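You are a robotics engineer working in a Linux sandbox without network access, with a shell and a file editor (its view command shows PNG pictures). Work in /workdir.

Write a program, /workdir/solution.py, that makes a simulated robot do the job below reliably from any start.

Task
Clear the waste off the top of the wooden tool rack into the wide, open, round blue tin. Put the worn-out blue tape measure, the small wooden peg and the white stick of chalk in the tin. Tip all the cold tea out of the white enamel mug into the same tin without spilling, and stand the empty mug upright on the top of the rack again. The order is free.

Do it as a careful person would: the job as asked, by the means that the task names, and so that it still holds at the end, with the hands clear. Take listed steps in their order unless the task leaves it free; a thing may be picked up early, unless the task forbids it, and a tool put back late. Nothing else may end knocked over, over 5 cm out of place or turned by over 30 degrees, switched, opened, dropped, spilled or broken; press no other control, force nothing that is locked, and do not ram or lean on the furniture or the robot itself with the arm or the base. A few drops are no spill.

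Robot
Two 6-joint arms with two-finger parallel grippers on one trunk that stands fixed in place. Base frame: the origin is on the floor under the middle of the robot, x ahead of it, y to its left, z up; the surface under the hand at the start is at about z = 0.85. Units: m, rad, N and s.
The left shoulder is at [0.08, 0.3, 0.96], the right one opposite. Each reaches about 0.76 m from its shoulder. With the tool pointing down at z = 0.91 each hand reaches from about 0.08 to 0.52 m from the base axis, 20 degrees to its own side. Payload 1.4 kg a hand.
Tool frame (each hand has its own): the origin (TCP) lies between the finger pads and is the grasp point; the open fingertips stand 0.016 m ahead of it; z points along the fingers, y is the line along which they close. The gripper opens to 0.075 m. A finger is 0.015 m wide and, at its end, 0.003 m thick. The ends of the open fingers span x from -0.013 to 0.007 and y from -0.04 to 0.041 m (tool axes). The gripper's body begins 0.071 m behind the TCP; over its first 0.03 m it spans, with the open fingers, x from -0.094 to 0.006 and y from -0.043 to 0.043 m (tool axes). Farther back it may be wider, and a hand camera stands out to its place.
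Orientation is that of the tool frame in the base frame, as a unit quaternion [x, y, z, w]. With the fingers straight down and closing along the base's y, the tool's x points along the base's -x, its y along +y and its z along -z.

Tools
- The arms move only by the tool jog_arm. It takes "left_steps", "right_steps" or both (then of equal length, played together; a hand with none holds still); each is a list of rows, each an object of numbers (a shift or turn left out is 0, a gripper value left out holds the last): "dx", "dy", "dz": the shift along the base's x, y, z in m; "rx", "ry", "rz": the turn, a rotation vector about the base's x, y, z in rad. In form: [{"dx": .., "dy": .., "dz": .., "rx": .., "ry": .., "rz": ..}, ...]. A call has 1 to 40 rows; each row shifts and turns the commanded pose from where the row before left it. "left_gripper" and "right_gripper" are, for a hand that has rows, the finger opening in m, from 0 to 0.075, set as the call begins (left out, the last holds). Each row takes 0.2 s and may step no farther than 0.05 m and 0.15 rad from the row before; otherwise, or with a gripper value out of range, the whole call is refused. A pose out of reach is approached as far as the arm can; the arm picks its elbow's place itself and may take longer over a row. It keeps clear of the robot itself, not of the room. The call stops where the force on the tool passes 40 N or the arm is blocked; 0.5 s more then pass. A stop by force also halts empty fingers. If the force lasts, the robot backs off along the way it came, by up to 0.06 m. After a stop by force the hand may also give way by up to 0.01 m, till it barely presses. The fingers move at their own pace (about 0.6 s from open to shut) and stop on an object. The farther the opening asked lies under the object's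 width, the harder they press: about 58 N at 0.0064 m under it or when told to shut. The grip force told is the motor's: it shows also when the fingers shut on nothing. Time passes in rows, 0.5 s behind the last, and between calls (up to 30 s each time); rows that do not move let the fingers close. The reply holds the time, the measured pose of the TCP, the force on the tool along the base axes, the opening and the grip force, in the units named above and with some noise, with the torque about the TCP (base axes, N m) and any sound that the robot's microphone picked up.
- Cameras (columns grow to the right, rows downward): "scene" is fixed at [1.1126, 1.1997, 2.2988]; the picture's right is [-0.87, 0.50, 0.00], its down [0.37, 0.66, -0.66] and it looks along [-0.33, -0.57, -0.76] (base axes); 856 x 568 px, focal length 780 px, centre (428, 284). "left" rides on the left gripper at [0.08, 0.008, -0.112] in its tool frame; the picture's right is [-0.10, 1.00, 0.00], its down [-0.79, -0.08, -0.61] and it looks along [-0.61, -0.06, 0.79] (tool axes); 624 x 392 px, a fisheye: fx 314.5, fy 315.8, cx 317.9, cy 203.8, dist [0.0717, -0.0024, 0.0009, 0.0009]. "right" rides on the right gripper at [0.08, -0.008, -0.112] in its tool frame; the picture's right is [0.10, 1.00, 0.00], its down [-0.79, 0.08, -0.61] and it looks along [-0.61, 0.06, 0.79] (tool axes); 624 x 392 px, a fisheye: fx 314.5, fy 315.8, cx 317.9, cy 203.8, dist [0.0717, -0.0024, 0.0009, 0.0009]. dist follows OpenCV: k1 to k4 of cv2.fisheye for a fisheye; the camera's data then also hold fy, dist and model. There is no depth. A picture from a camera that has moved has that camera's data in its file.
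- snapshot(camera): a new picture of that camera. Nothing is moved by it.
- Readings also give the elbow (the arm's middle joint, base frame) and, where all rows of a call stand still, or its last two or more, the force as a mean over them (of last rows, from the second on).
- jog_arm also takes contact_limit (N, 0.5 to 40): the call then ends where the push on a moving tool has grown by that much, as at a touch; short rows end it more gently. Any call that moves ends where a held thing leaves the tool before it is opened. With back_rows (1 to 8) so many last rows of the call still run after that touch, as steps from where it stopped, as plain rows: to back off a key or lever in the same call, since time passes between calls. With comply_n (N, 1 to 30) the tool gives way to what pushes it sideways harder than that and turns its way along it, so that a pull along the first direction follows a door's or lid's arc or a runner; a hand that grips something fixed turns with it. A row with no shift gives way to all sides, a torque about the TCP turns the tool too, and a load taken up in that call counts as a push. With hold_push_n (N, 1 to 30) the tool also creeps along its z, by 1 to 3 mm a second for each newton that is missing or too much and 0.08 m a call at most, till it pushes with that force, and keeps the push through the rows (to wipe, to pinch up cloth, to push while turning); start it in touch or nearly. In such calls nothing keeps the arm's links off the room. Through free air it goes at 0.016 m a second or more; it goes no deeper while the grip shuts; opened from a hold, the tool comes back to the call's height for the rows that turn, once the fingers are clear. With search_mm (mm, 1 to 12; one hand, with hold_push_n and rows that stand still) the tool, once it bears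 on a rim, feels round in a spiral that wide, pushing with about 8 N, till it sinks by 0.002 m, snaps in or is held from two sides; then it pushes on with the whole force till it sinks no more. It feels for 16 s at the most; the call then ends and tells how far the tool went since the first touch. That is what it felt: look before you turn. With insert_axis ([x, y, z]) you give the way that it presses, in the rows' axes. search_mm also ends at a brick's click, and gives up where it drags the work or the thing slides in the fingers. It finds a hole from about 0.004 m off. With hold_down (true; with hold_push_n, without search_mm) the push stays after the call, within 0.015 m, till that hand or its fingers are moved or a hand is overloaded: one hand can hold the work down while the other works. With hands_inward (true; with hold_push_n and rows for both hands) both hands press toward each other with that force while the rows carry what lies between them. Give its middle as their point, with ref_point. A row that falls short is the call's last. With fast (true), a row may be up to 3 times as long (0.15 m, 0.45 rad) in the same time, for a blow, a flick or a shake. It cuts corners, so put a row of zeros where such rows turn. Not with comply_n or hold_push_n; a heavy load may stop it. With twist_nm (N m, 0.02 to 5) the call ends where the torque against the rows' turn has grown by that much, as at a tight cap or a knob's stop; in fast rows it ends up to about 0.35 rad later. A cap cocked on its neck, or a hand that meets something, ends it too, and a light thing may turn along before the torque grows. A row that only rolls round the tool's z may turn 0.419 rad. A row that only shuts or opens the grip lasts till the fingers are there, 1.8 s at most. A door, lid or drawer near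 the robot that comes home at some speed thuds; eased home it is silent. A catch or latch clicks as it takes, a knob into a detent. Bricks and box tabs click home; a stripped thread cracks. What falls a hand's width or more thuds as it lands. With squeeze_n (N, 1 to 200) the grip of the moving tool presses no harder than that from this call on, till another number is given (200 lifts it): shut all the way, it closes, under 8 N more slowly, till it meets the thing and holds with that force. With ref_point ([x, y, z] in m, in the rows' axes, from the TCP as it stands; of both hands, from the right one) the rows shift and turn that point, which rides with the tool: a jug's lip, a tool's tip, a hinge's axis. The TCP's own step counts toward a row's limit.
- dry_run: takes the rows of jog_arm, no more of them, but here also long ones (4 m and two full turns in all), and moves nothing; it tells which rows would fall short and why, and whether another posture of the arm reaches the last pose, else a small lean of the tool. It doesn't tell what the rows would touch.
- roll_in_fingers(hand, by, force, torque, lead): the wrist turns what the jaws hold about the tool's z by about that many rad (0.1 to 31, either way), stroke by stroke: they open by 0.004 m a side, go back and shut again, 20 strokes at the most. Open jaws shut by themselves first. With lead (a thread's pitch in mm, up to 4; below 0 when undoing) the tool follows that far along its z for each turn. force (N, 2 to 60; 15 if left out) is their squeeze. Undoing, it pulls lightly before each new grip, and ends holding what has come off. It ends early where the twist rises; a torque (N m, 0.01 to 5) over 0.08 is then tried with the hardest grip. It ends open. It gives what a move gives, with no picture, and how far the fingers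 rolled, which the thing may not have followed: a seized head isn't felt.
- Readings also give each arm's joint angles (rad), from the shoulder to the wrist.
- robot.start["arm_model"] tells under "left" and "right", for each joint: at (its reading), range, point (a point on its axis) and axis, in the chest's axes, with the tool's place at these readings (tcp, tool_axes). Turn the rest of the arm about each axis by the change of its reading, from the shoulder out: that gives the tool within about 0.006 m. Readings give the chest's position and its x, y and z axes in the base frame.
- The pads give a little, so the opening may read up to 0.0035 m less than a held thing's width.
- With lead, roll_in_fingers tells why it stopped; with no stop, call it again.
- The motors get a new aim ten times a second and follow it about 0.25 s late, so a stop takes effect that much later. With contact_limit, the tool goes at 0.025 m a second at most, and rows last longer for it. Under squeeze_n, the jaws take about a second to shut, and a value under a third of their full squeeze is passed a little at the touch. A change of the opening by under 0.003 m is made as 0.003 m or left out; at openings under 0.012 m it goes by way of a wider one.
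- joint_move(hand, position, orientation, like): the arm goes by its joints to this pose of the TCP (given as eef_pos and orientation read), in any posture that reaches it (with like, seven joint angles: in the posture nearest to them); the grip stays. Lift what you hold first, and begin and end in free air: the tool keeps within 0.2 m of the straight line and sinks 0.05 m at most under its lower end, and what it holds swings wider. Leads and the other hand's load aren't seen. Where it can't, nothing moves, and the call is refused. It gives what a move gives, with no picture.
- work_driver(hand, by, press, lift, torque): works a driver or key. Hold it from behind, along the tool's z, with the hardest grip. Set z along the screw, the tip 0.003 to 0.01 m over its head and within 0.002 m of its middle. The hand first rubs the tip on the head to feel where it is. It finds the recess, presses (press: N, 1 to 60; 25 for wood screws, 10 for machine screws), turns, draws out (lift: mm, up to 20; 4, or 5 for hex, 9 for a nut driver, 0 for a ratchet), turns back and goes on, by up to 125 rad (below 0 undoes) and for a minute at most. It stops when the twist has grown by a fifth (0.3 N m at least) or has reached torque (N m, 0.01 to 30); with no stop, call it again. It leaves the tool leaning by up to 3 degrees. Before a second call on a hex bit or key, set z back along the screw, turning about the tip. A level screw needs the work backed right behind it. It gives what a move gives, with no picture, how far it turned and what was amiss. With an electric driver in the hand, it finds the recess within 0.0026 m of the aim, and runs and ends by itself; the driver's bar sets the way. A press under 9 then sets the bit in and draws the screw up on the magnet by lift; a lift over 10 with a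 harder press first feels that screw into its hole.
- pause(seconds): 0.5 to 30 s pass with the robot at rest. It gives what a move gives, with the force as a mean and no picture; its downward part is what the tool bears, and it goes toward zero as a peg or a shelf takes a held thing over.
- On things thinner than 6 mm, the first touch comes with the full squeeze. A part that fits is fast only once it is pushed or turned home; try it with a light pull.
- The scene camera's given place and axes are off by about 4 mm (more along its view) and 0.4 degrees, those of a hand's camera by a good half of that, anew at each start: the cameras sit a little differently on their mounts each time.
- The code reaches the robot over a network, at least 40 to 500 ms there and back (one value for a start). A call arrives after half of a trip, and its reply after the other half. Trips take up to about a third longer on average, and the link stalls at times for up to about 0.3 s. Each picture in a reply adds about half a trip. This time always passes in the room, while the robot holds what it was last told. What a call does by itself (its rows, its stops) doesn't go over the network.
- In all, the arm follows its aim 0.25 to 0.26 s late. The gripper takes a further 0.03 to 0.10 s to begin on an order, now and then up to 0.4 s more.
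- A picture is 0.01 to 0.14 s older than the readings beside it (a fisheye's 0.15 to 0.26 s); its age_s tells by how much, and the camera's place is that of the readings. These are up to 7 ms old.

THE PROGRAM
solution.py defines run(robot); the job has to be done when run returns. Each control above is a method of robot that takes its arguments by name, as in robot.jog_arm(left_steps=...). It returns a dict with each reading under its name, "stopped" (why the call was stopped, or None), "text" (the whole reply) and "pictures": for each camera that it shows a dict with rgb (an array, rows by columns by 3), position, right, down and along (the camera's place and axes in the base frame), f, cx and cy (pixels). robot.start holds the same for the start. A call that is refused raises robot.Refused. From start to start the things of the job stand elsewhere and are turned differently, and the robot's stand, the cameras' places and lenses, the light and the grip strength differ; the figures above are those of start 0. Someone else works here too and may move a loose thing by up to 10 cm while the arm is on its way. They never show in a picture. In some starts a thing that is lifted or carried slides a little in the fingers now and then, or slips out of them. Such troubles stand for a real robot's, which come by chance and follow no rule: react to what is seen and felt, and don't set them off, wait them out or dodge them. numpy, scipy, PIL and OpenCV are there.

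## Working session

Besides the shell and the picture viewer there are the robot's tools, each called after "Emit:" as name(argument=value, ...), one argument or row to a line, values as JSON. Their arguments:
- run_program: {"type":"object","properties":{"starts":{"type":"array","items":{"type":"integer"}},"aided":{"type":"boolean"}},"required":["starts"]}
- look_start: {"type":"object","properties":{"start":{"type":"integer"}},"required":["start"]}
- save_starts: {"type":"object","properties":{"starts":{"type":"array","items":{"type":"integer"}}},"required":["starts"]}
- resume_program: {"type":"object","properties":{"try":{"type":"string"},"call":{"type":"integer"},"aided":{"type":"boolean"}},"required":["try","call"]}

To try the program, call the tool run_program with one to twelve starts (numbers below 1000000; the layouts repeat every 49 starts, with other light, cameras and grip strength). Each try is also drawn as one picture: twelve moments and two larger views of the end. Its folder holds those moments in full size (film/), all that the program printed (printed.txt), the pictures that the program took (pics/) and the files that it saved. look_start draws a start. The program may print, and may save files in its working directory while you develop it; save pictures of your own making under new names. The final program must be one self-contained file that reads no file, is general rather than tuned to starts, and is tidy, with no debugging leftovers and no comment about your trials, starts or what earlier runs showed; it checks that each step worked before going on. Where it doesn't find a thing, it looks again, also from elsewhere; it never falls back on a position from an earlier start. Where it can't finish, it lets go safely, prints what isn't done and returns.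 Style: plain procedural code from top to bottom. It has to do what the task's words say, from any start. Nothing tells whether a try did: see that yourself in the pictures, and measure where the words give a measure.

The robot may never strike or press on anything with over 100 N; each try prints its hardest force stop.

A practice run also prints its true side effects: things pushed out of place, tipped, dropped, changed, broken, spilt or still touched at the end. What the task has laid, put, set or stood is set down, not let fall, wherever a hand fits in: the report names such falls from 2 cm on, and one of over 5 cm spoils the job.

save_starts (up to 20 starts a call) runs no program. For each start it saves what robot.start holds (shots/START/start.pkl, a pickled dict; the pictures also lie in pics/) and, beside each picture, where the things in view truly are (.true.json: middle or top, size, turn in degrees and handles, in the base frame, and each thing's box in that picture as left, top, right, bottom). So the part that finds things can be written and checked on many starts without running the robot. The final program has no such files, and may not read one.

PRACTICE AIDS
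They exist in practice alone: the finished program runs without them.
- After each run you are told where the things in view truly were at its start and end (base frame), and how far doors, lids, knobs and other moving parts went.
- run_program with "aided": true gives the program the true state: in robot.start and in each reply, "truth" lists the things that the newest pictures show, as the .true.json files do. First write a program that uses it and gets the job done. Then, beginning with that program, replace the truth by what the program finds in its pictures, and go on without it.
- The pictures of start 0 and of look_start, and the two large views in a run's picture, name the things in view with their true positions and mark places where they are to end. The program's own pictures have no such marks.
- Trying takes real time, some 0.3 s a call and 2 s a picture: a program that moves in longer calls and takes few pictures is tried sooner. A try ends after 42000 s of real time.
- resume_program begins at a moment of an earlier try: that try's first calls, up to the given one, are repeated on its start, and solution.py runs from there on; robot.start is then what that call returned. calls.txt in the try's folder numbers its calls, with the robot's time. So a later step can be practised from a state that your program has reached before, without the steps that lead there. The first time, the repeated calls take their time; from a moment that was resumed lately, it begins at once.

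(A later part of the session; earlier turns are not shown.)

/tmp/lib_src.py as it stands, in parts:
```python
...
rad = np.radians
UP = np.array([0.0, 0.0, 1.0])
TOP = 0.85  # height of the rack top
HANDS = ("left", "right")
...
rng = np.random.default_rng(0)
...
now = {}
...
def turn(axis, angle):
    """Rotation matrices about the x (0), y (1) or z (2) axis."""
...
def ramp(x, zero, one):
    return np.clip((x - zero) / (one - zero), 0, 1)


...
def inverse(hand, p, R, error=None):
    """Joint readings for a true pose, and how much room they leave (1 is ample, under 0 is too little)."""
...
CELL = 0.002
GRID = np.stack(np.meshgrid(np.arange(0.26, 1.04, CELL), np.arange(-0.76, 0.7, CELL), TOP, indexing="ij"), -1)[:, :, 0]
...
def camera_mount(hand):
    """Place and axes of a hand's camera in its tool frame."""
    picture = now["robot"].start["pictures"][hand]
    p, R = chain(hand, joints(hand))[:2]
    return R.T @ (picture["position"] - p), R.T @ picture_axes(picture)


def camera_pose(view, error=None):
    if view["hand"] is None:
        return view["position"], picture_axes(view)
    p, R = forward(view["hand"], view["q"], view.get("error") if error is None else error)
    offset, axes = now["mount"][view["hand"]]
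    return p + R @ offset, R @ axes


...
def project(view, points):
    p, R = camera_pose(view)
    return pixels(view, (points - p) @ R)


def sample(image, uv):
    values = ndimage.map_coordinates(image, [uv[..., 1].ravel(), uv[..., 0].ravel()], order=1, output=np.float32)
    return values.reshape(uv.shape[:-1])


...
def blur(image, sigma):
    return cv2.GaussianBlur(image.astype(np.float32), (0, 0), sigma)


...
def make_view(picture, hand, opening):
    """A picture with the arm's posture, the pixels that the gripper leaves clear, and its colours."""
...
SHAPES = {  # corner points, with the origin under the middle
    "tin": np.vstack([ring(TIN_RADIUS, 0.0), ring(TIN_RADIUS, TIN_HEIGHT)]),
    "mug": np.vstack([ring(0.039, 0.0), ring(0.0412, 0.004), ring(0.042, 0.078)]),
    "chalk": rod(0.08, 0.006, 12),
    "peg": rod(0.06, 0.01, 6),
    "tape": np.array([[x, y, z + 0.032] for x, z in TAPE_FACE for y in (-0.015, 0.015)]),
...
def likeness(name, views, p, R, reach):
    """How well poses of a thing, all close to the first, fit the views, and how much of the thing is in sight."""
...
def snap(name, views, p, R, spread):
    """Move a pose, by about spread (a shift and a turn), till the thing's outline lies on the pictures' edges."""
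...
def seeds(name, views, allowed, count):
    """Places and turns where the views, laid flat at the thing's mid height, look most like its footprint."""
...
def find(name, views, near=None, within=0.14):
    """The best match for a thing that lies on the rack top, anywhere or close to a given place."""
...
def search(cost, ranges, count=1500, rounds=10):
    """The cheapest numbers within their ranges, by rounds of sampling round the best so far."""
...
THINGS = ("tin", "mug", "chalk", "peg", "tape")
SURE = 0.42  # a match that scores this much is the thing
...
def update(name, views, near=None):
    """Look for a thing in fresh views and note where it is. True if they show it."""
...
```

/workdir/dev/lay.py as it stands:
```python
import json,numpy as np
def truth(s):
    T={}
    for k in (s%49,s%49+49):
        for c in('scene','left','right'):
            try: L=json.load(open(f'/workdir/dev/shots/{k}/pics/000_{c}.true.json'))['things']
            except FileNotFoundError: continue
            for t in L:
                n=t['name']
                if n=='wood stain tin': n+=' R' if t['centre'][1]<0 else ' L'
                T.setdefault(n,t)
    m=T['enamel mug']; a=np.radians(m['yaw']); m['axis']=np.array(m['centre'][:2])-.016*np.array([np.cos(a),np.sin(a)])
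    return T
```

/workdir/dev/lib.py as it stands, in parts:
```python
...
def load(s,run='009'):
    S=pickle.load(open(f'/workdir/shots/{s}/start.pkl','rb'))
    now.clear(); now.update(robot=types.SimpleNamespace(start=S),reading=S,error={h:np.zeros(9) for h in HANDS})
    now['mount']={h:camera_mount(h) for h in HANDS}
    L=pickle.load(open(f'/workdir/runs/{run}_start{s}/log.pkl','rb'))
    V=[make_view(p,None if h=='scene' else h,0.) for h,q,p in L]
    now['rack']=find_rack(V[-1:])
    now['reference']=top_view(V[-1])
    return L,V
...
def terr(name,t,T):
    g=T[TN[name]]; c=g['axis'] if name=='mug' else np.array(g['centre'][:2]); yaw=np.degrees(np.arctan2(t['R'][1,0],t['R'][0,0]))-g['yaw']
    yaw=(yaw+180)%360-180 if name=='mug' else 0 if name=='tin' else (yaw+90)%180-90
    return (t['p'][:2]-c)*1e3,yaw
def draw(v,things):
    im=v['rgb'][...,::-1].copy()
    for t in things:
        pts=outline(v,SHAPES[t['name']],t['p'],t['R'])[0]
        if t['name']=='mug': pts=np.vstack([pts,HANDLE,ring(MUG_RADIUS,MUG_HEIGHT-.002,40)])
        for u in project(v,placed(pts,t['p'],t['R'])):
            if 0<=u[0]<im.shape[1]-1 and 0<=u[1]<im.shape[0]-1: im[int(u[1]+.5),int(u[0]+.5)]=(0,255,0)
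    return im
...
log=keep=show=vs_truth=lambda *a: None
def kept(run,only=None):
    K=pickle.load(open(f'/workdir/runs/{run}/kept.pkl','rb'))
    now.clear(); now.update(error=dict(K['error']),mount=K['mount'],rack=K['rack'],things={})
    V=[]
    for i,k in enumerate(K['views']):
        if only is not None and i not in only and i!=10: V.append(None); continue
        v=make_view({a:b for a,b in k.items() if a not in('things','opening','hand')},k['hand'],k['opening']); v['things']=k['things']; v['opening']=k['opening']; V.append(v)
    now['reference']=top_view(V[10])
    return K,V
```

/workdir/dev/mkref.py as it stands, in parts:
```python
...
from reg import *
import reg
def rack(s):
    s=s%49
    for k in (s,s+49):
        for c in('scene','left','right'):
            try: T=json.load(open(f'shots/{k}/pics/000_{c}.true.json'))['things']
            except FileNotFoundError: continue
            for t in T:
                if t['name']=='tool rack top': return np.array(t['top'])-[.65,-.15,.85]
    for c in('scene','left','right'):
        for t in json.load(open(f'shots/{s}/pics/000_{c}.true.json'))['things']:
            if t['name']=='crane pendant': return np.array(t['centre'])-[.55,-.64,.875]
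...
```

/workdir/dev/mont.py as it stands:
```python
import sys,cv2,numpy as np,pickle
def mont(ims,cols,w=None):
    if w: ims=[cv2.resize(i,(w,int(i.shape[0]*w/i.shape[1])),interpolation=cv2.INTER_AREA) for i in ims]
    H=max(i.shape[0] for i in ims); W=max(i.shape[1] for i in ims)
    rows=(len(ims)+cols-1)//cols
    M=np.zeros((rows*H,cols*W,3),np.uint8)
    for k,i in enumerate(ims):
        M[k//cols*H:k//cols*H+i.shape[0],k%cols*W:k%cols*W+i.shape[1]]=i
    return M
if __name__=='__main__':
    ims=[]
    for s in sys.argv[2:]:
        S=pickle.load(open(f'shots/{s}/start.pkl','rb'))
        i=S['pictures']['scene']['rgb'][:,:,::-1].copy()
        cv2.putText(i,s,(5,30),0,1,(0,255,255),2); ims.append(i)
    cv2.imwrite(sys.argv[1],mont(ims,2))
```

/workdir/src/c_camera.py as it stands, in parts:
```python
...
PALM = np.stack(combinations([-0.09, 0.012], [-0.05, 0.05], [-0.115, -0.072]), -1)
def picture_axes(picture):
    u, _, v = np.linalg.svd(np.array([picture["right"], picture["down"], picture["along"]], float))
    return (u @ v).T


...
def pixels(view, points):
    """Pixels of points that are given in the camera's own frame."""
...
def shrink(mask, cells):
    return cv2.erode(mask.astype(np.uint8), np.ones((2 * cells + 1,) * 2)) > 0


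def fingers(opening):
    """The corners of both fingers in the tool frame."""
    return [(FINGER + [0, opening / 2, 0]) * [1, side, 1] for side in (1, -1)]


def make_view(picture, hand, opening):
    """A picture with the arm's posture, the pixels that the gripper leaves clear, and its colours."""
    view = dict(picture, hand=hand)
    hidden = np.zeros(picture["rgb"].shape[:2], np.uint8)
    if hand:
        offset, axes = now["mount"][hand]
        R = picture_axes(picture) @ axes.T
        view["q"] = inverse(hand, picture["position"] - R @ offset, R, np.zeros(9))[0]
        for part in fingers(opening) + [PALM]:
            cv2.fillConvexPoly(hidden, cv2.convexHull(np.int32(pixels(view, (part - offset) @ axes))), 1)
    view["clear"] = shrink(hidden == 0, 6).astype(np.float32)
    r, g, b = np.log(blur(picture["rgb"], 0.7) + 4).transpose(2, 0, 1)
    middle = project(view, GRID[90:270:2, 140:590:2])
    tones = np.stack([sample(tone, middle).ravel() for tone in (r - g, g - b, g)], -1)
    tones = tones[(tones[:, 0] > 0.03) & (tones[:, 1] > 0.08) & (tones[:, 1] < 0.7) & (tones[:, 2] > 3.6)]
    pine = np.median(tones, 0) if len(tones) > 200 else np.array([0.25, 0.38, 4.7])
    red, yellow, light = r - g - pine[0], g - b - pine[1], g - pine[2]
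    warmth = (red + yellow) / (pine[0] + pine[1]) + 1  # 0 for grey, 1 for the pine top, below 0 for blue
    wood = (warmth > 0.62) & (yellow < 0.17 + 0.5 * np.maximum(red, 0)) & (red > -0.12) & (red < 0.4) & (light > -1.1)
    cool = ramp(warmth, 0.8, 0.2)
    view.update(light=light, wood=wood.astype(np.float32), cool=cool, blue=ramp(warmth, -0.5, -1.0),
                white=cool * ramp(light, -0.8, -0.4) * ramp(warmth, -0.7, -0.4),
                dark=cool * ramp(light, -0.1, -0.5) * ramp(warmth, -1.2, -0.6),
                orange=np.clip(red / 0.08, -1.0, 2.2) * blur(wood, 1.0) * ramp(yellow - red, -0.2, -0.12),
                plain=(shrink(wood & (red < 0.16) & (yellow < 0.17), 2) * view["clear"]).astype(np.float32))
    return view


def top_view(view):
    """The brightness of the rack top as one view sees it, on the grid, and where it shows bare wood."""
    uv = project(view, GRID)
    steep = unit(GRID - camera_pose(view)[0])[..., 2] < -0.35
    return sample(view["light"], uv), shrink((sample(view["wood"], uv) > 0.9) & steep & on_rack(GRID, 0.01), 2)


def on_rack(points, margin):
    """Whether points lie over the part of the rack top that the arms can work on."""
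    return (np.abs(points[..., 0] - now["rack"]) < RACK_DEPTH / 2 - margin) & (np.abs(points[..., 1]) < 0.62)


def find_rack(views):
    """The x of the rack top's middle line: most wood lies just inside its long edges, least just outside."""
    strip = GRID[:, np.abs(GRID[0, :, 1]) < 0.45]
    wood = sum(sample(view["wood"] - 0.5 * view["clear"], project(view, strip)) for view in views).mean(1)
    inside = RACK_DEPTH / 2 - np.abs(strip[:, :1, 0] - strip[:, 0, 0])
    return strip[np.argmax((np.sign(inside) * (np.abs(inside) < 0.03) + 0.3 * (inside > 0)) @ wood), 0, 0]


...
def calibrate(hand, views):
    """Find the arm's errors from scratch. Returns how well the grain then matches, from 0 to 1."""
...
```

View /workdir/pics/a.png

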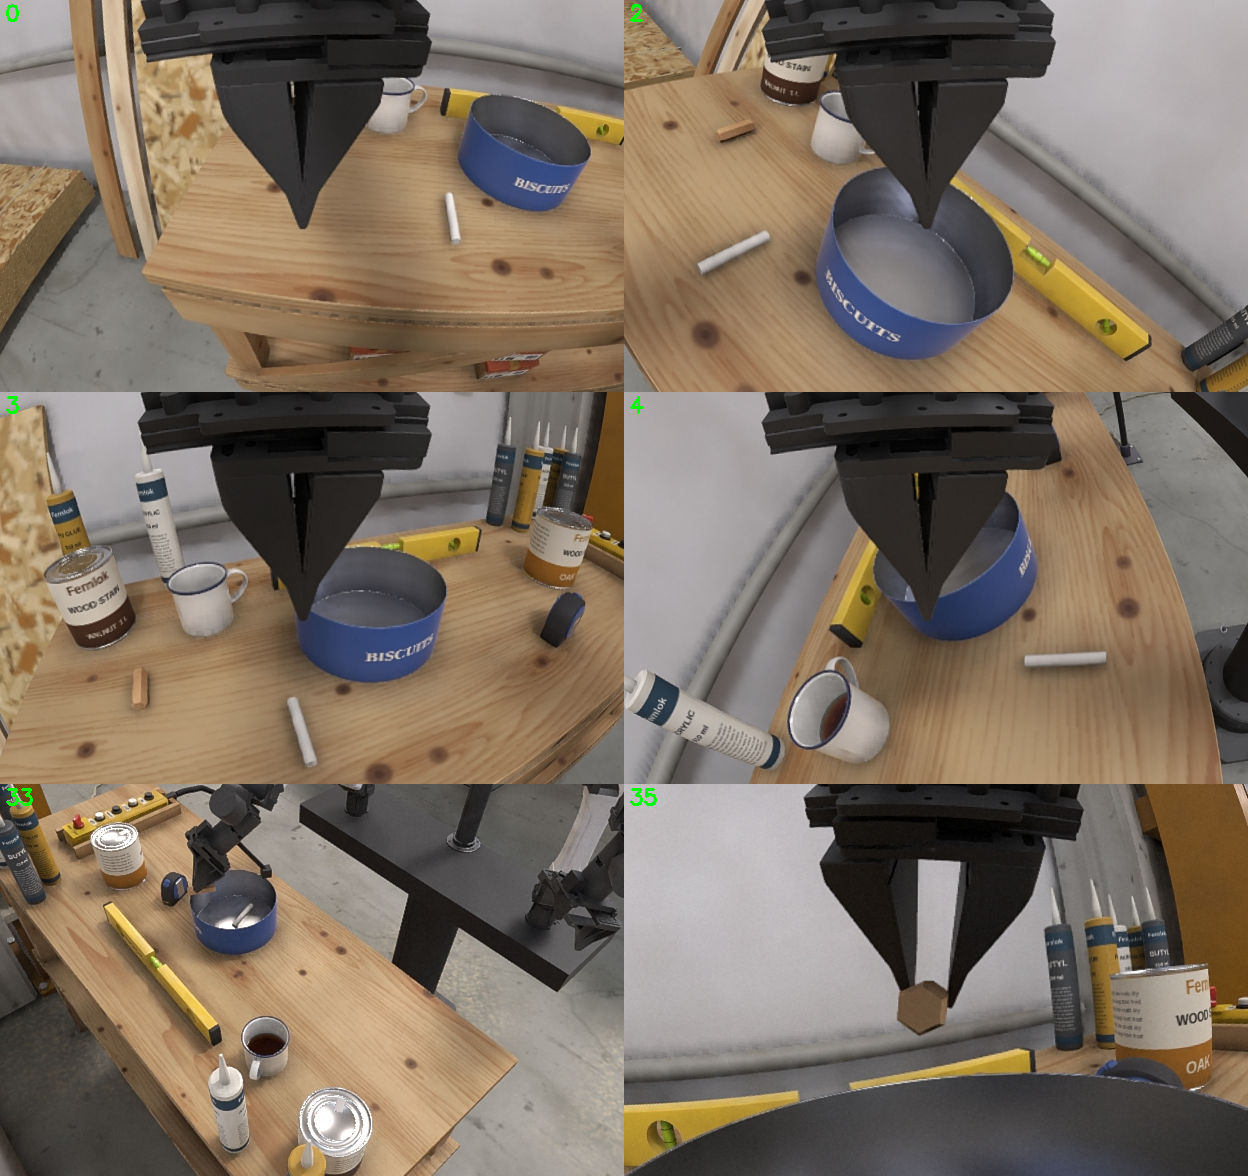

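```bash
cd /workdir; ls -ld --time-style=full-iso runs/011_*/ runs/011_*/log.txt | awk '{print $7,$9}' | grep log; cd dev; cat > t23.py <<'E'
# pine tone vs gripper tone, and tin tone, in start pictures
from lib import *
R=[]
for s in range(60):
    S=pickle.load(open(f'/workdir/shots/{s}/start.pkl','rb'))
    now.clear(); now.update(robot=types.SimpleNamespace(start=S),reading=S,error={h:np.zeros(9) for h in HANDS})
    now['mount']={h:camera_mount(h) for h in HANDS}
    T=truth(s)
    for cam in ('scene','left','right'):
        v=make_view(S['pictures'][cam],None if cam=='scene' else cam,.075)
        r,g,b=np.log(blur(v['rgb'],.7)+4).transpose(2,0,1)
        G=GRID[90:270:2,140:590:2]; uv=project(v,G); ok=sample(v['clear'],uv).ravel()>.9
        t=np.stack([sample(x,uv).ravel() for x in (r-g,g-b,g)],-1)[ok]
        t=t[t[:,2]>3.4]
        w=t[:,0]+t[:,1]; pine=np.median(t[w>np.percentile(w,50)],0)
        allt=np.stack([r-g,g-b,g],-1)[::3,::3].reshape(-1,3); allt=allt[allt[:,2]>3.2]
        d=allt[:,:2]-pine[:2]; sel=(d.sum(1)<-.35)&(d.sum(1)>-1.0)
        grey=np.median(allt[sel],0)
        R.append((s,cam,*pine,*grey))
for cam in ('scene','left','right'):
    A=np.array([r[2:] for r in R if r[1]==cam]); 
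    print(cam); 
    for n,x in (('pine rg',A[:,0]),('pine gb',A[:,1]),('pine g',A[:,2]),('grey rg',A[:,3]),('grey gb',A[:,4]),('d rg',A[:,0]-A[:,3]),('d gb',A[:,1]-A[:,4]),('pine sum',A[:,0]+A[:,1]),('d sum',A[:,0]+A[:,1]-A[:,3]-A[:,4])): print('  ',n,np.percentile(x,[0,10,50,90,100]).round(2).tolist())
E
python t23.py
```

```text
01:15:39.018991028 runs/011_start100/log.txt
00:44:27.985436455 runs/011_start107/log.txt
01:26:48.887699248 runs/011_start116/log.txt
01:27:10.206534426 runs/011_start120/log.txt
00:45:37.475147932 runs/011_start123/log.txt
00:31:05.100120844 runs/011_start125/log.txt
00:02:47.555501079 runs/011_start131/log.txt
00:38:08.534490629 runs/011_start98/log.txt
scene
   pine rg [0.11, 0.13, 0.18, 0.21, 0.27]
   pine gb [0.22, 0.25, 0.3, 0.34, 0.4]
   pine g [4.67, 4.79, 4.9, 5.02, 5.07]
   grey rg [-0.07, -0.04, -0.0, 0.03, 0.07]
   grey gb [-0.05, -0.01, 0.04, 0.08, 0.12]
   d rg [0.16, 0.17, 0.18, 0.19, 0.19]
   d gb [0.23, 0.24, 0.26, 0.29, 0.31]
   pine sum [0.33, 0.37, 0.48, 0.55, 0.67]
   d sum [0.4, 0.41, 0.44, 0.48, 0.5]
left
   pine rg [-0.08, 0.01, 0.16, 0.21, 0.24]
   pine gb [-0.08, 0.01, 0.29, 0.39, 0.85]
   pine g [4.14, 4.41, 4.77, 4.96, 5.08]
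   grey rg [-0.36, -0.27, -0.02, 0.04, 0.18]
   grey gb [-0.56, -0.48, 0.02, 0.09, 0.35]
   d rg [0.03, 0.15, 0.18, 0.28, 0.36]
   d gb [0.23, 0.24, 0.28, 0.5, 0.58]
   pine sum [-0.17, 0.02, 0.45, 0.63, 1.02]
   d sum [0.38, 0.41, 0.46, 0.75, 0.87]
right
   pine rg [-0.29, -0.06, 0.15, 0.21, 0.23]
   pine gb [-0.5, -0.14, 0.27, 0.34, 1.0]
   pine g [4.12, 4.27, 4.73, 5.06, 5.16]
   grey rg [nan, nan, nan, nan, nan]
   grey gb [nan, nan, nan, nan, nan]
   d rg [nan, nan, nan, nan, nan]
   d gb [nan, nan, nan, nan, nan]
   pine sum [-0.79, -0.17, 0.43, 0.54, 1.2]
   d sum [nan, nan, nan, nan, nan]
numpy/_core/fromnumeric.py:3860: RuntimeWarning: Mean of empty slice.
  return _methods._mean(a, axis=axis, dtype=dtype,
numpy/_core/_methods.py:136: RuntimeWarning: invalid value encountered in divide
  ret = um.true_divide(
```

```bash
cd /workdir/dev; cat > t24.py <<'E'
from lib import *
def mode(t):
    t=t[::max(1,len(t)//600)]
    d=((t[:,None]-t[None])/[.05,.08,.5])**2
    near=(d.sum(-1)<1); k=np.argmax(near.sum(1)); return np.median(t[near[k]],0),near[k].mean()
for run in ('011_start131','011_start98','011_start100','011_start116'):
    K,V=kept(run,range(36))
    for cam in (None,'left','right'):
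        o=[]
        for i,v in enumerate(V):
            if v is None or v['hand']!=cam: continue
            r,g,b=np.log(blur(v['rgb'],.7)+4).transpose(2,0,1)
            uv=project(v,GRID[90:270:2,140:590:2]); ok=sample(v['clear'],uv).ravel()>.9
            t=np.stack([sample(x,uv).ravel() for x in (r-g,g-b,g)],-1)[ok]; t=t[t[:,2]>3.6]
            if len(t)<50: o.append('%d:none'%i); continue
            m,f=mode(t); o.append('%d:%d,%d,%.1f(%d)'%(i,m[0]*100,m[1]*100,m[2],f*100))
        print(run[-3:],cam,' '.join(o[:16]))
E
python t24.py
```

```text
131 None 10:16,24,4.8(65) 21:16,24,4.8(65)
131 left 0:17,26,4.9(70) 1:18,26,4.9(75) 2:18,26,4.9(73) 3:18,25,4.9(57) 4:17,25,4.8(82) 11:18,25,4.9(68) 12:18,26,4.9(75) 13:18,25,4.9(72) 14:18,25,5.0(56) 15:18,25,4.8(81)
131 right 5:-1,15,4.8(52) 6:0,15,4.8(47) 7:-1,14,4.9(53) 8:-1,14,4.8(62) 9:-1,13,4.8(43) 16:0,15,4.8(52) 17:-1,15,4.8(50) 18:-1,14,4.9(53) 19:-1,14,4.9(61) 20:-1,13,4.9(46)
t98 None 10:15,24,5.0(62) 12:14,24,5.0(60) 25:15,24,5.0(62) 28:15,23,5.0(65) 31:15,24,5.0(62) 32:15,24,5.0(60) 34:15,24,5.0(54)
t98 left 0:19,28,4.9(50) 1:20,28,4.9(54) 2:19,28,4.9(56) 3:19,28,4.9(60) 4:19,27,4.8(61) 11:19,28,4.9(66) 13:20,28,4.9(39) 15:19,28,4.9(52) 16:20,28,4.9(54) 17:19,28,4.9(55) 18:19,28,4.9(58) 19:19,27,4.8(57) 26:-23,-45,3.9(47) 27:-24,-45,3.9(58) 29:20,28,4.9(41) 33:20,28,4.9(43)
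t98 right 5:16,28,4.9(48) 6:17,28,4.9(46) 7:17,27,4.9(47) 8:15,26,4.9(48) 9:16,26,4.9(61) 14:16,28,4.8(62) 20:17,28,4.9(49) 21:17,28,4.8(52) 22:17,27,4.8(51) 23:15,27,4.9(50) 24:15,26,4.9(60) 30:16,28,4.9(52)
100 None 10:18,26,5.1(68) 12:18,26,5.1(66) 33:18,26,5.1(64)
100 left 0:17,28,4.9(76) 1:18,28,4.8(81) 2:17,27,4.8(75) 3:18,28,4.8(60) 4:17,27,4.8(84) 13:17,28,4.8(83) 16:17,27,4.8(75) 17:18,28,4.8(79) 19:17,27,4.9(76) 20:18,28,4.8(78) 22:17,27,4.8(75) 23:18,28,4.8(78) 25:17,27,4.9(75) 26:17,28,4.9(79) 27:17,27,4.8(72) 28:18,28,4.9(74)
100 right 5:20,29,4.9(49) 6:20,29,4.9(49) 7:20,29,4.9(59) 8:19,28,5.0(68) 9:20,29,4.8(47) 11:18,27,4.9(78) 14:18,28,4.9(51) 15:18,27,5.0(90) 18:18,27,5.0(91) 21:18,27,4.9(92) 24:18,27,4.9(90) 29:18,27,4.9(91) 32:17,27,5.0(90) 35:2,0,4.2(84)
116 None 10:31,40,4.8(53) 12:31,40,4.8(52) 16:31,40,4.8(53) 21:31,41,4.8(55) 24:31,41,4.8(56) 25:31,40,4.8(55) 27:31,40,4.8(56)
116 left 0:21,32,4.8(41) 1:21,32,4.8(43) 2:21,33,4.8(45) 3:21,33,4.8(53) 4:20,30,4.8(48) 11:2,-2,4.0(39) 13:22,33,4.8(39) 15:20,31,4.6(49) 17:21,31,4.8(47) 19:3,0,4.1(34) 20:3,0,3.9(36) 22:23,35,4.7(34) 26:23,35,4.8(34) 28:3,-1,4.1(49) 30:20,31,4.6(52) 31:20,31,4.7(66)
116 right 5:21,35,4.8(61) 6:21,35,4.6(58) 7:22,35,4.7(60) 8:21,34,4.7(47) 9:21,34,4.7(62) 14:22,36,4.7(66) 18:22,36,4.7(67) 23:22,35,4.8(65) 29:22,36,4.7(66) 32:21,33,4.7(44) 33:21,35,4.7(59) 34:21,35,4.7(56) 35:20,34,4.7(48)
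```

```bash
cd /workdir; python - <<'E'
import re
p='src/c_camera.py'; s=open(p).read()
a=s.index('    r, g, b = np.log(blur(picture["rgb"], 0.7)'); b=s.index('def top_view')
s=s[:a]+'''    r, g, b = np.log(blur(picture["rgb"], 0.7) + 4).transpose(2, 0, 1)
    tones = r - g, g - b, g
    if hand not in now["pine"]:
        now["pine"][hand] = pine_tones(view, tones)
    red, yellow, light = [tone - pine for tone, pine in zip(tones, now["pine"][hand])]
    warmth = (red + yellow) / 0.47 + 1  # 0 for grey, 1 for the pine top, below 0 for blue
    wood = (warmth > 0.62) & (yellow < 0.17 + 0.5 * np.maximum(red, 0)) & (red > -0.12) & (red < 0.4) & (light > -1.1)
    cool = ramp(warmth, 0.8, 0.2)
    view.update(light=light, wood=np.float32(wood), cool=cool,
                white=cool * ramp(light, -0.8, -0.4) * ramp(warmth, -0.7, -0.4),
                dark=cool * ramp(light, -0.1, -0.5) * ramp(warmth, -1.2, -0.6),
                orange=np.clip(red / 0.08, -1.0, 2.2) * blur(wood, 1.0) * ramp(yellow - red, -0.2, -0.12),
                plain=shrink(wood & (red < 0.16) & (yellow < 0.17), 2) * view["clear"])
    return view


def pine_tones(view, tones):
    """How a camera shows the pine top: the commonest of the warmer colours where the rack must be."""
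    uv = project(view, GRID[90:270:4, 140:590:4])
    tones = np.stack([sample(tone, uv) for tone in tones], -1)[sample(view["clear"], uv) > 0.9]
    tones = tones[tones[:, 2] > 3.6]
    warmth = tones[:, 0] + tones[:, 1]
    tones = rng.permutation(tones[warmth > np.percentile(warmth, 80) - 0.25])[:600]
    alike = (((tones[:, None] - tones) / [0.06, 0.09, 0.6]) ** 2).sum(-1) < 1
    return np.median(tones[alike[np.argmax(alike.sum(1))]], 0)


'''+s[b:]
open(p,'w').write(s)
p='dev/lib.py'; s=open(p).read()
s=s.replace("reading=S,error=","reading=S,pine={},error=").replace("rack=K['rack'],things={})","rack=K['rack'],things={},pine={})")
s+='''
import re
def run_truth(run):
    return truth(int(re.search(r'start(\\d+)',run).group(1))%49)
def surveyed(run,extra=()):
    K,V=kept(run,list(range(11))+list(extra))
    now['rack']=find_rack(V[10:11]); now['reference']=top_view(V[10])
    m=[calibrate(h,[v for v in V[:10] if v['hand']==h]) for h in HANDS]
    now['rack']=find_rack(V[:11])
    return K,V,m
'''
open(p,'w').write(s)
E
cd dev; cat t9.py; cat > t25.py <<'E'
from lib import *
for run in sys.argv[1:]:
    if run.isdigit():
        L,V=load(int(run)); m=[calibrate(h,[v for v in V[:10] if v['hand']==h]) for h in HANDS]; now['rack']=find_rack(V); now['things']={}; T=truth(int(run))
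    else: K,V,m=surveyed(run); T=run_truth(run)
    o=[]
    for n in THINGS:
        t=find(n,V[:11])
        if t['score']>SURE: now['things'][n]=t
        e,y=terr(n,t,T); o.append('%s %.2f/%.2f (%d,%d,%d)%s'%(t['name'],t['score'],now['runners'],*e,y,'' if np.abs(e).max()<30 else '!!!'))
    print(run[-3:],'%.2f %.2f'%tuple(m),' '.join(o),flush=True)
E
export OMP_NUM_THREADS=1; python t25.py 010_start1 011_start{98,100,107,116,120,123,125,131} > /tmp/a.txt & python t25.py 2 5 21 37 48 7 12 22 25 33 > /tmp/b.txt; wait; cat /tmp/a.txt /tmp/b.txt
```

```text
from lib import *
out={}
for s in STARTS:
    V=ready(s); T=truth(s); now['things']={}; t0=time.time(); line=''
    for n in TN:
        t=now['things'][n]=find(n,V); d,y=terr(n,t,T)
        line+=' | %s %.0f %.0f %.0f° %.2f/%.2f'%(t['name'],*d,y,t['score'],now['runners'])
    print(s,line,'%.0fs'%(time.time()-t0)); out[s]=now['things']
pickle.dump(out,open('things.pkl','wb'))
rt1 0.79 0.72 tin 0.85/0.09 (-7,7,0) mug 0.68/0.01 (-5,10,0) chalk 0.89/0.21 (-7,8,0) peg 0.58/0.24 (-6,8,0) tape 0.62/0.33 (-5,7,-3)
t98 0.82 0.81 tin 0.79/0.08 (-7,9,0) mug 0.47/0.01 (-6,8,0) chalk 0.91/0.18 (-6,8,0) peg 0.31/0.25 (-241,-34,88)!!! tape 0.65/0.34 (-3,9,-1)
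100 0.63 0.68 tin 0.83/0.05 (-4,11,0) mug 0.59/0.03 (-2,9,0) chalk 0.88/0.19 (-1,10,0) peg 0.63/0.13 (-2,9,-1) tape 0.47/0.25 (-4,13,0)
107 0.63 0.79 tin 0.82/0.08 (-1,-1,0) mug 0.62/0.04 (2,1,0) chalk 0.92/0.25 (0,0,0) peg 0.61/0.18 (1,0,0) tape 0.54/0.28 (0,-1,1)
116 0.74 0.71 tin 0.79/0.05 (-2,3,0) mug 0.52/0.07 (0,6,0) chalk 0.88/0.26 (-2,6,0) peg 0.56/0.28 (0,7,2) tape 0.57/0.23 (-1,2,2)
120 0.84 0.85 tin 0.87/0.07 (1,-2,0) mug 0.70/0.05 (3,0,2) chalk 0.88/0.24 (0,-1,0) peg 0.55/0.26 (0,-2,0) tape 0.52/0.21 (3,-5,4)
123 0.74 0.77 tin 0.85/0.04 (3,0,0) mug 0.53/0.00 (4,0,-3) chalk 0.90/0.17 (4,0,0) peg 0.67/0.23 (5,0,0) tape 0.57/0.20 (3,-2,0)
125 0.74 0.77 tin 0.78/0.11 (-7,20,0) mug 0.63/0.04 (-2,24,0) chalk 0.85/0.22 (-7,25,0) peg 0.57/0.35 (-8,26,0) tape 0.60/0.35 (-3,18,6)
131 0.74 0.75 tin 0.70/0.12 (4,0,0) mug 0.71/0.05 (7,2,2) chalk 0.94/0.24 (3,2,0) peg 0.70/0.27 (3,4,0) tape 0.63/0.38 (5,0,3)
2 0.72 0.72 tin 0.79/0.03 (-11,5,0) mug 0.59/0.00 (-8,9,0) chalk 0.90/0.16 (-12,8,0) peg 0.65/0.19 (-10,7,-1) tape 0.52/0.24 (-8,3,-2)
5 0.81 0.81 tin 0.88/0.10 (5,-11,0) mug 0.73/0.01 (8,-10,0) chalk 0.90/0.24 (6,-10,0) peg 0.62/0.32 (7,-10,0) tape 0.56/0.35 (7,-12,-1)
21 0.73 0.83 tin 0.87/0.06 (-9,3,0) mug 0.70/0.04 (-9,5,1) chalk 0.87/0.24 (-9,3,0) peg 0.64/0.27 (-10,4,0) tape 0.58/0.39 (-7,4,-2)
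37 0.53 0.78 tin 0.87/0.03 (2,0,0) mug 0.69/0.03 (6,1,4) chalk 0.82/0.23 (3,1,0) peg 0.62/0.29 (3,2,0) tape 0.54/0.28 (1,0,9)
48 0.58 0.82 tin 0.83/0.15 (4,-10,0) mug 0.65/0.05 (3,-9,1) chalk 0.71/0.21 (3,-10,0) peg 0.75/0.15 (2,-9,0) tape 0.57/0.25 (4,-9,0)
7 0.67 0.05 tin 0.07/0.06 (334,600,0)!!! mug 0.47/0.09 (0,-2,2) chalk 0.56/0.22 (-1,-2,-1) peg 0.60/0.30 (-2,-2,0) tape 0.18/0.18 (-221,-250,-11)!!!
12 0.52 0.55 tin 0.35/0.05 (-16,0,0) mug 0.59/0.00 (-11,0,-2) chalk 0.81/0.22 (-14,0,0) peg 0.61/0.11 (-12,2,0) tape 0.22/0.17 (418,-324,-63)!!!
22 0.80 0.85 tin 0.85/0.06 (-7,-2,0) mug 0.64/0.01 (-3,0,2) chalk 0.90/0.18 (-5,0,0) peg 0.49/0.23 (-5,-1,0) tape 0.56/0.20 (-6,-3,-5)
25 0.67 0.66 tin 0.85/0.03 (2,-1,0) mug 0.52/0.00 (3,0,-3) chalk 0.84/0.24 (3,-1,0) peg 0.61/0.19 (3,-1,0) tape 0.53/0.18 (3,-2,-2)
33 0.60 0.81 tin 0.73/0.07 (-1,0,0) mug 0.82/0.03 (0,0,2) chalk 0.93/0.19 (1,0,0) peg 0.68/0.12 (1,-1,0) tape 0.65/0.39 (-1,1,2)
```

```bash
cd /workdir; python - <<'E'
p='src/c_camera.py'; s=open(p).read()
a=s.index('def make_view'); b=s.index('def top_view')
s=s[:a]+'''def make_view(picture, hand, opening):
    """A picture with the arm's posture, the pixels that the gripper leaves clear, and its tones."""
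    view = dict(picture, hand=hand)
    hidden = np.zeros(picture["rgb"].shape[:2], np.uint8)
    if hand:
        offset, axes = now["mount"][hand]
        R = picture_axes(picture) @ axes.T
        view["q"] = inverse(hand, picture["position"] - R @ offset, R, np.zeros(9))[0]
        for part in fingers(opening) + [PALM]:
            cv2.fillConvexPoly(hidden, cv2.convexHull(np.int32(pixels(view, (part - offset) @ axes))), 1)
    r, g, b = np.log(blur(picture["rgb"], 0.7) + 4).transpose(2, 0, 1)
    return dict(view, clear=np.float32(shrink(hidden == 0, 6)), tones=(r - g, g - b, g))


def pine_tones(views):
    """How a camera shows the pine top: the commonest of the warmer colours where the rack must be."""
    samples = []
    for view in views:
        uv = project(view, GRID[90:270:4, 140:590:4])
        samples.append(np.stack([sample(tone, uv) for tone in view["tones"]], -1)[sample(view["clear"], uv) > 0.9])
    tones = np.vstack(samples)
    tones = tones[tones[:, 2] > 3.6]
    warmth = tones[:, 0] + tones[:, 1]
    tones = rng.permutation(tones[warmth > np.percentile(warmth, 60) - 0.25])[:800]
    alike = (((tones[:, None] - tones) / [0.06, 0.09, 0.6]) ** 2).sum(-1) < 1
    return np.median(tones[alike[np.argmax(alike.sum(1))]], 0)


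def add_colours(views):
    """Give one camera's views maps of the colours that matter, taken relative to the pine."""
    hand = views[0]["hand"]
    if hand not in now["pine"]:
        now["pine"][hand] = pine_tones(views)
    for view in views:
        red, yellow, light = [tone - pine for tone, pine in zip(view.pop("tones"), now["pine"][hand])]
        warmth = (red + yellow) / 0.47 + 1  # 0 for grey, 1 for the pine top, below 0 for blue
        wood = (warmth > 0.62) & (yellow < 0.17 + 0.5 * np.maximum(red, 0)) & (abs(red - 0.14) < 0.26) & (light > -1.1)
        cool = ramp(warmth, 0.8, 0.2)
        view.update(light=light, wood=np.float32(wood), cool=cool,
                    white=cool * ramp(light, -0.8, -0.4) * ramp(warmth, -0.7, -0.4),
                    dark=cool * ramp(light, -0.1, -0.5) * ramp(warmth, -1.2, -0.6),
                    orange=np.clip(red / 0.08, -1.0, 2.2) * blur(wood, 1.0) * ramp(yellow - red, -0.2, -0.12),
                    plain=shrink(wood & (red < 0.16) & (yellow < 0.17), 2) * view["clear"])
    return views


'''+s[b:]
open(p,'w').write(s)
p='dev/lib.py'; s=open(p).read()
s=s.replace("    now['rack']=find_rack(V[-1:])\n","    paint(V); now['rack']=find_rack(V[-1:])\n").replace("    now['reference']=top_view(V[10])\n    return K,V\n","    paint(V); now['reference']=top_view(V[10])\n    return K,V\n")
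s+='''
def paint(V):
    for part in (V[:5],V[5:10],V[10:11]): 
        if part[0] is not None: add_colours(part)
    for v in V[11:]:
        if v is not None: add_colours([v])
'''
s=s.replace("if only is not None and i not in only and i!=10","if only is not None and i not in only and i>10")
open(p,'w').write(s)
E
cd dev; cat > t26.py <<'E'
from lib import *
for s in (7,12):
    L,V=load(s); print(s,{k:v.round(2).tolist() for k,v in now['pine'].items()})
K,V,m=surveyed('011_start98'); T=run_truth('011_start98'); V=V[:11]
p=np.r_[np.array(T['beech peg']['centre'][:2])+[-.006,.008],TOP]; R=turn(2,rad(4))
t=snap('peg',V,p,R,np.array([.003,.003,0,0,0,.1])); print(t['p']*1e3,t['score'],t['sight'])
for v in V: 
    sc,si=likeness('peg',[v],t['p'][None],t['R'][None],.004); print('%.2f/%.2f'%(sc[0],si),end=' ')
print([ (a[:2]*1e3).round().tolist() for a,b in seeds('peg',V,lambda p:on_rack(p,-.01),30)])
ims=[]
for i in (2,3,10):
    v=V[i]; u=project(v,t['p']).astype(int); sl=np.s_[max(u[1]-40,0):u[1]+40,max(u[0]-40,0):u[0]+40]
    row=[draw(v,[t])[sl]]+[np.dstack([np.uint8(np.clip(x[sl]*255,0,255))]*3) for x in ((v['orange']+1)/3.2,v['wood'],v['light']+.6)]
    ims.append(np.hstack([cv2.resize(r,(240,240),interpolation=0) for r in row]))
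cv2.imwrite('../pics/a.png',np.vstack(ims))
E
python t26.py
```

```text
7 {'left': [0.17000000178813934, 0.3100000023841858, 4.900000095367432], 'right': [0.20000000298023224, 0.3199999928474426, 4.889999866485596], None: [0.1899999976158142, 0.3100000023841858, 4.96999979019165]}
12 {'left': [0.1599999964237213, 0.27000001072883606, 4.739999771118164], 'right': [0.17000000178813934, 0.27000001072883606, 4.590000152587891], None: [0.10000000149011612, 0.20000000298023224, 5.03000020980835]}
[600.  394.4 850. ] 0.5603009566752483 1.618299706141946
0.00/0.00 0.00/0.00 0.49/0.49 0.53/0.66 0.00/0.00 0.00/0.00 0.00/0.00 0.00/0.00 0.30/0.21 0.00/0.00 0.34/0.25 [[704.0, 608.0], [420.0, -568.0], [900.0, 452.0], [832.0, 112.0], [740.0, 488.0], [884.0, 564.0], [484.0, -180.0], [752.0, 460.0], [900.0, 424.0], [900.0, -384.0], [900.0, 224.0], [900.0, 68.0], [904.0, 304.0], [380.0, 352.0], [824.0, -40.0], [616.0, 400.0], [900.0, 272.0], [436.0, -116.0], [380.0, 388.0], [728.0, 172.0], [900.0, 148.0], [824.0, -80.0], [820.0, 196.0], [816.0, 400.0], [900.0, -16.0], [812.0, 560.0], [588.0, -332.0], [756.0, -588.0], [352.0, -544.0], [852.0, -560.0]]
```

View /workdir/pics/a.png

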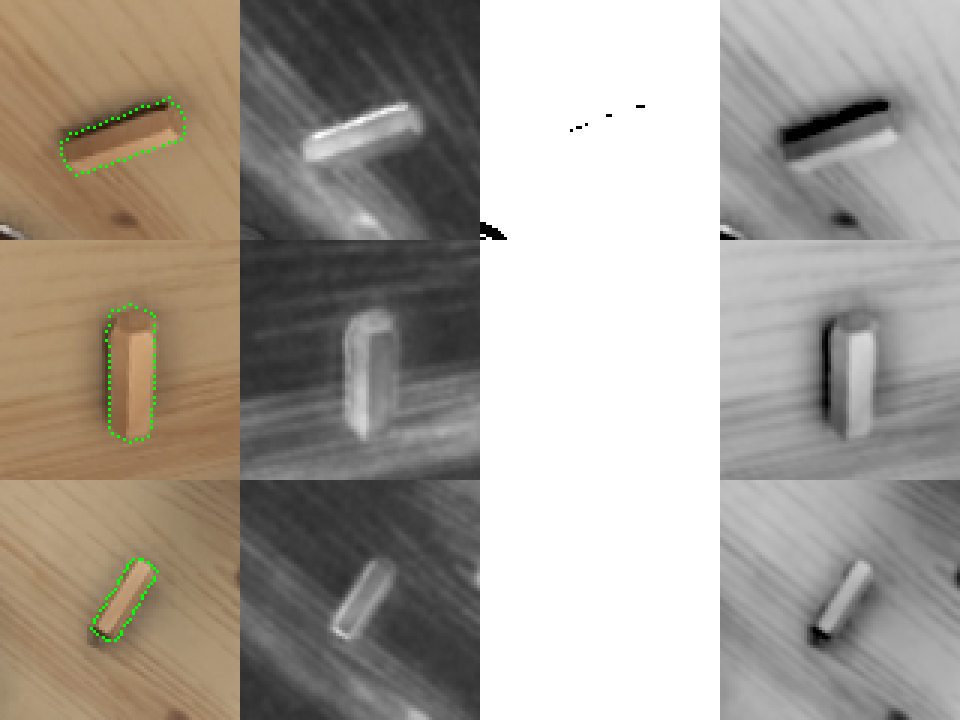

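```bash
cd /workdir/dev; cat > t27.py <<'E'
from lib import *
for run in sys.argv[1:]:
    if run.isdigit():
        L,V=load(int(run)); m=[calibrate(h,[v for v in V[:10] if v['hand']==h]) for h in HANDS]; now['rack']=find_rack(V); now['things']={}; T=truth(int(run))
    else: K,V,m=surveyed(run); T=run_truth(run)
    V=V[:11]; c=find('chalk',V); off=c['p'][:2]-T['chalk stick']['centre'][:2]
    pickle.dump(dict(V=[{k:v[k] for k in v if k in('rgb','position','right','down','along','f','fy','cx','cy','dist','hand','error','q')} for v in V],pine=now['pine'],error=now['error'],mount=now['mount'],rack=now['rack'],T=T,off=off),open(f'/workdir/dev/cal_{run.split("start")[-1]}.pkl','wb'))
    print(run,np.round(m,2).tolist(),end='; ')
E
cat >> lib.py <<'E'
def cal(s):
    C=pickle.load(open(f'/workdir/dev/cal_{s}.pkl','rb')); now.clear(); now.update({k:C[k] for k in('pine','error','mount','rack')},things={})
    V=[add_colours([make_view(v,v['hand'],0.)])[0] for v in C['V']]
    now['reference']=top_view(V[10])
    return V,C['T'],C['off']
CALS=sorted(int(f.split('_')[-1][:-4]) for f in glob.glob('/workdir/dev/cal_*.pkl'))
E
export OMP_NUM_THREADS=1; python t27.py 010_start1 011_start{98,100,107,116,120,123,125,131} & python t27.py 2 5 21 37 48 7 12 22 25 33; wait
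cat > t28.py <<'E'
from lib import *
def seeds2(views,lw,conf,lo):
    shape, grid = SHAPES['peg'], GRID[::2, ::2]
    total, weight = 0.0, conf
    for view in views:
        uv = project(view, grid + UP * shape[:, 2].mean())
        near = np.minimum(1, view["f"] / np.linalg.norm(grid - camera_pose(view)[0], axis=-1) / 900) ** 2
        clear = sample(view["clear"], uv) * near
        colour = sample(view['orange'], uv)
        clear, light = clear * sample(view["wood"], uv), sample(view["light"], uv)
        colour = colour + lw*np.clip((light - blur(light * clear, 4) / (blur(clear, 4) + 1e-4)) / 0.12, lo, 1.0)
        total, weight = total + clear * colour, weight + clear
    yaws = rad(np.arange(0, 180, 15)); maps=[]
    for yaw in yaws:
        stamp = np.zeros((71, 71), np.uint8)
        corners = (shape @ turn(2, yaw).T)[:, 1::-1] / (2 * CELL) + 35
        cv2.fillConvexPoly(stamp, cv2.convexHull(np.int32(corners.round())), 1)
        margin = cv2.dilate(stamp, np.ones((7, 7))) - stamp
        along, across = (np.dstack(np.mgrid[-35:36, -35:36]) @ turn(2, yaw)[:2, :2]).transpose(2, 0, 1)
        end = np.abs(along) * np.ptp(shape[:, 1]) > np.abs(across) * np.ptp(shape[:, 0])
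        sides = [margin * part for part in (end & (along > 0), end & (along < 0), ~end & (across > 0), ~end & (across < 0))]
        steps = [cv2.filter2D(np.float32(total / weight), -1, stamp / stamp.sum() - side / side.sum()) for side in sides]
        maps.append(np.min(steps, 0))
    best = np.where(on_rack(grid,-.01)&(grid[...,0]<now['rack']+.2)&(abs(grid[...,1])<.58), np.max(maps, 0), -9)
    peaks = np.argwhere((best == ndimage.maximum_filter(best, 11)) & (best > 0.02))
    peaks = peaks[np.argsort(-best[tuple(peaks.T)])[:40]]
    return grid[tuple(peaks.T)]
VAR=[(1,.05,-1.5),(1,.4,-1.5),(.5,.4,-1.5),(0,.4,0),(.25,.4,-3),(0,1,0),(.3,1,-2)]
print(VAR)
for s in CALS:
    V,T,off=cal(s); p=np.array(T['beech peg']['centre'][:2])+off; o=[]
    for var in VAR:
        d=np.linalg.norm(seeds2(V,*var)[:,:2]-p,axis=1); k=np.argmin(d); o.append('%2d/%2.0f'%(k,d[k]*1e3))
    print('%3d'%s,'  '.join(o),flush=True)
E
python t28.py
```

```text
010_start1 [0.8, 0.73]; 011_start98 [0.82, 0.81]; 011_start100 [0.63, 0.68]; 011_start107 [0.63, 0.79]; 011_start116 [0.74, 0.69]; 011_start120 [0.82, 0.85]; 011_start123 [0.72, 0.77]; 011_start125 [0.75, 0.76]; 011_start131 [0.75, 0.76]; 2 [0.73, 0.71]; 5 [0.81, 0.81]; 21 [0.73, 0.83]; 37 [0.53, 0.78]; 48 [0.59, 0.82]; 7 [0.65, 0.78]; 12 [0.51, 0.76]; 22 [0.8, 0.85]; 25 [0.7, 0.66]; 33 [0.6, 0.81]; [(1, 0.05, -1.5), (1, 0.4, -1.5), (0.5, 0.4, -1.5), (0, 0.4, 0), (0.25, 0.4, -3), (0, 1, 0), (0.3, 1, -2)]
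  1  1/ 4   0/ 4   0/ 4   3/ 2   0/ 4   5/ 2   0/ 4
  2  0/ 6   0/ 6   0/ 5   5/ 5   0/ 6   4/ 5   0/ 6
  5  0/ 2   0/ 2   0/ 2  10/ 2   0/ 3  11/ 2   0/ 3
  7  0/ 2   0/ 2   0/ 4   0/ 2   0/ 2   0/ 2   0/ 2
 12  0/11   0/11   0/ 3   0/ 3   0/ 4   0/ 3   0/ 4
 21  0/ 3   0/ 3   0/ 3   0/ 3   0/ 3   0/ 3   0/ 3
 22  0/ 3   0/ 3   0/ 3   0/ 2   0/ 6   0/ 2   0/ 6
 25  0/ 4   0/ 4   0/ 4   0/ 1   0/ 1   0/ 1   0/ 1
 33  0/ 1   0/ 1   0/ 1   0/ 1   0/ 1   0/ 1   0/ 1
 37  0/ 2   0/ 2   0/ 2   0/ 3   0/ 4   0/ 3   0/ 4
 48  0/ 2   0/ 2   0/ 2   0/ 4   0/ 2   0/ 4   0/ 2
 98  7/16   4/16   4/ 7   1/ 3   3/ 3   4/ 3   4/15
100  0/ 3   0/ 3   0/ 3   7/ 3   0/ 3   5/ 3   0/ 3
107  1/10   0/10   0/ 5   0/ 1   0/ 3   0/ 1   0/ 3
116  2/ 9   1/ 9   0/ 5   0/ 3   0/ 5   2/ 3   0/ 5
120  0/ 3   0/ 3   0/ 1   0/ 1   0/ 1   0/ 1   0/ 1
123  0/ 1   0/ 1   0/ 1   0/ 1   0/ 1   0/ 1   0/ 1
125  0/ 1   0/ 1   0/ 4   0/ 1   0/ 1   0/ 1   0/ 1
131  0/ 4   0/ 4   0/ 4   0/ 3   0/ 4   0/ 3   0/ 4
```

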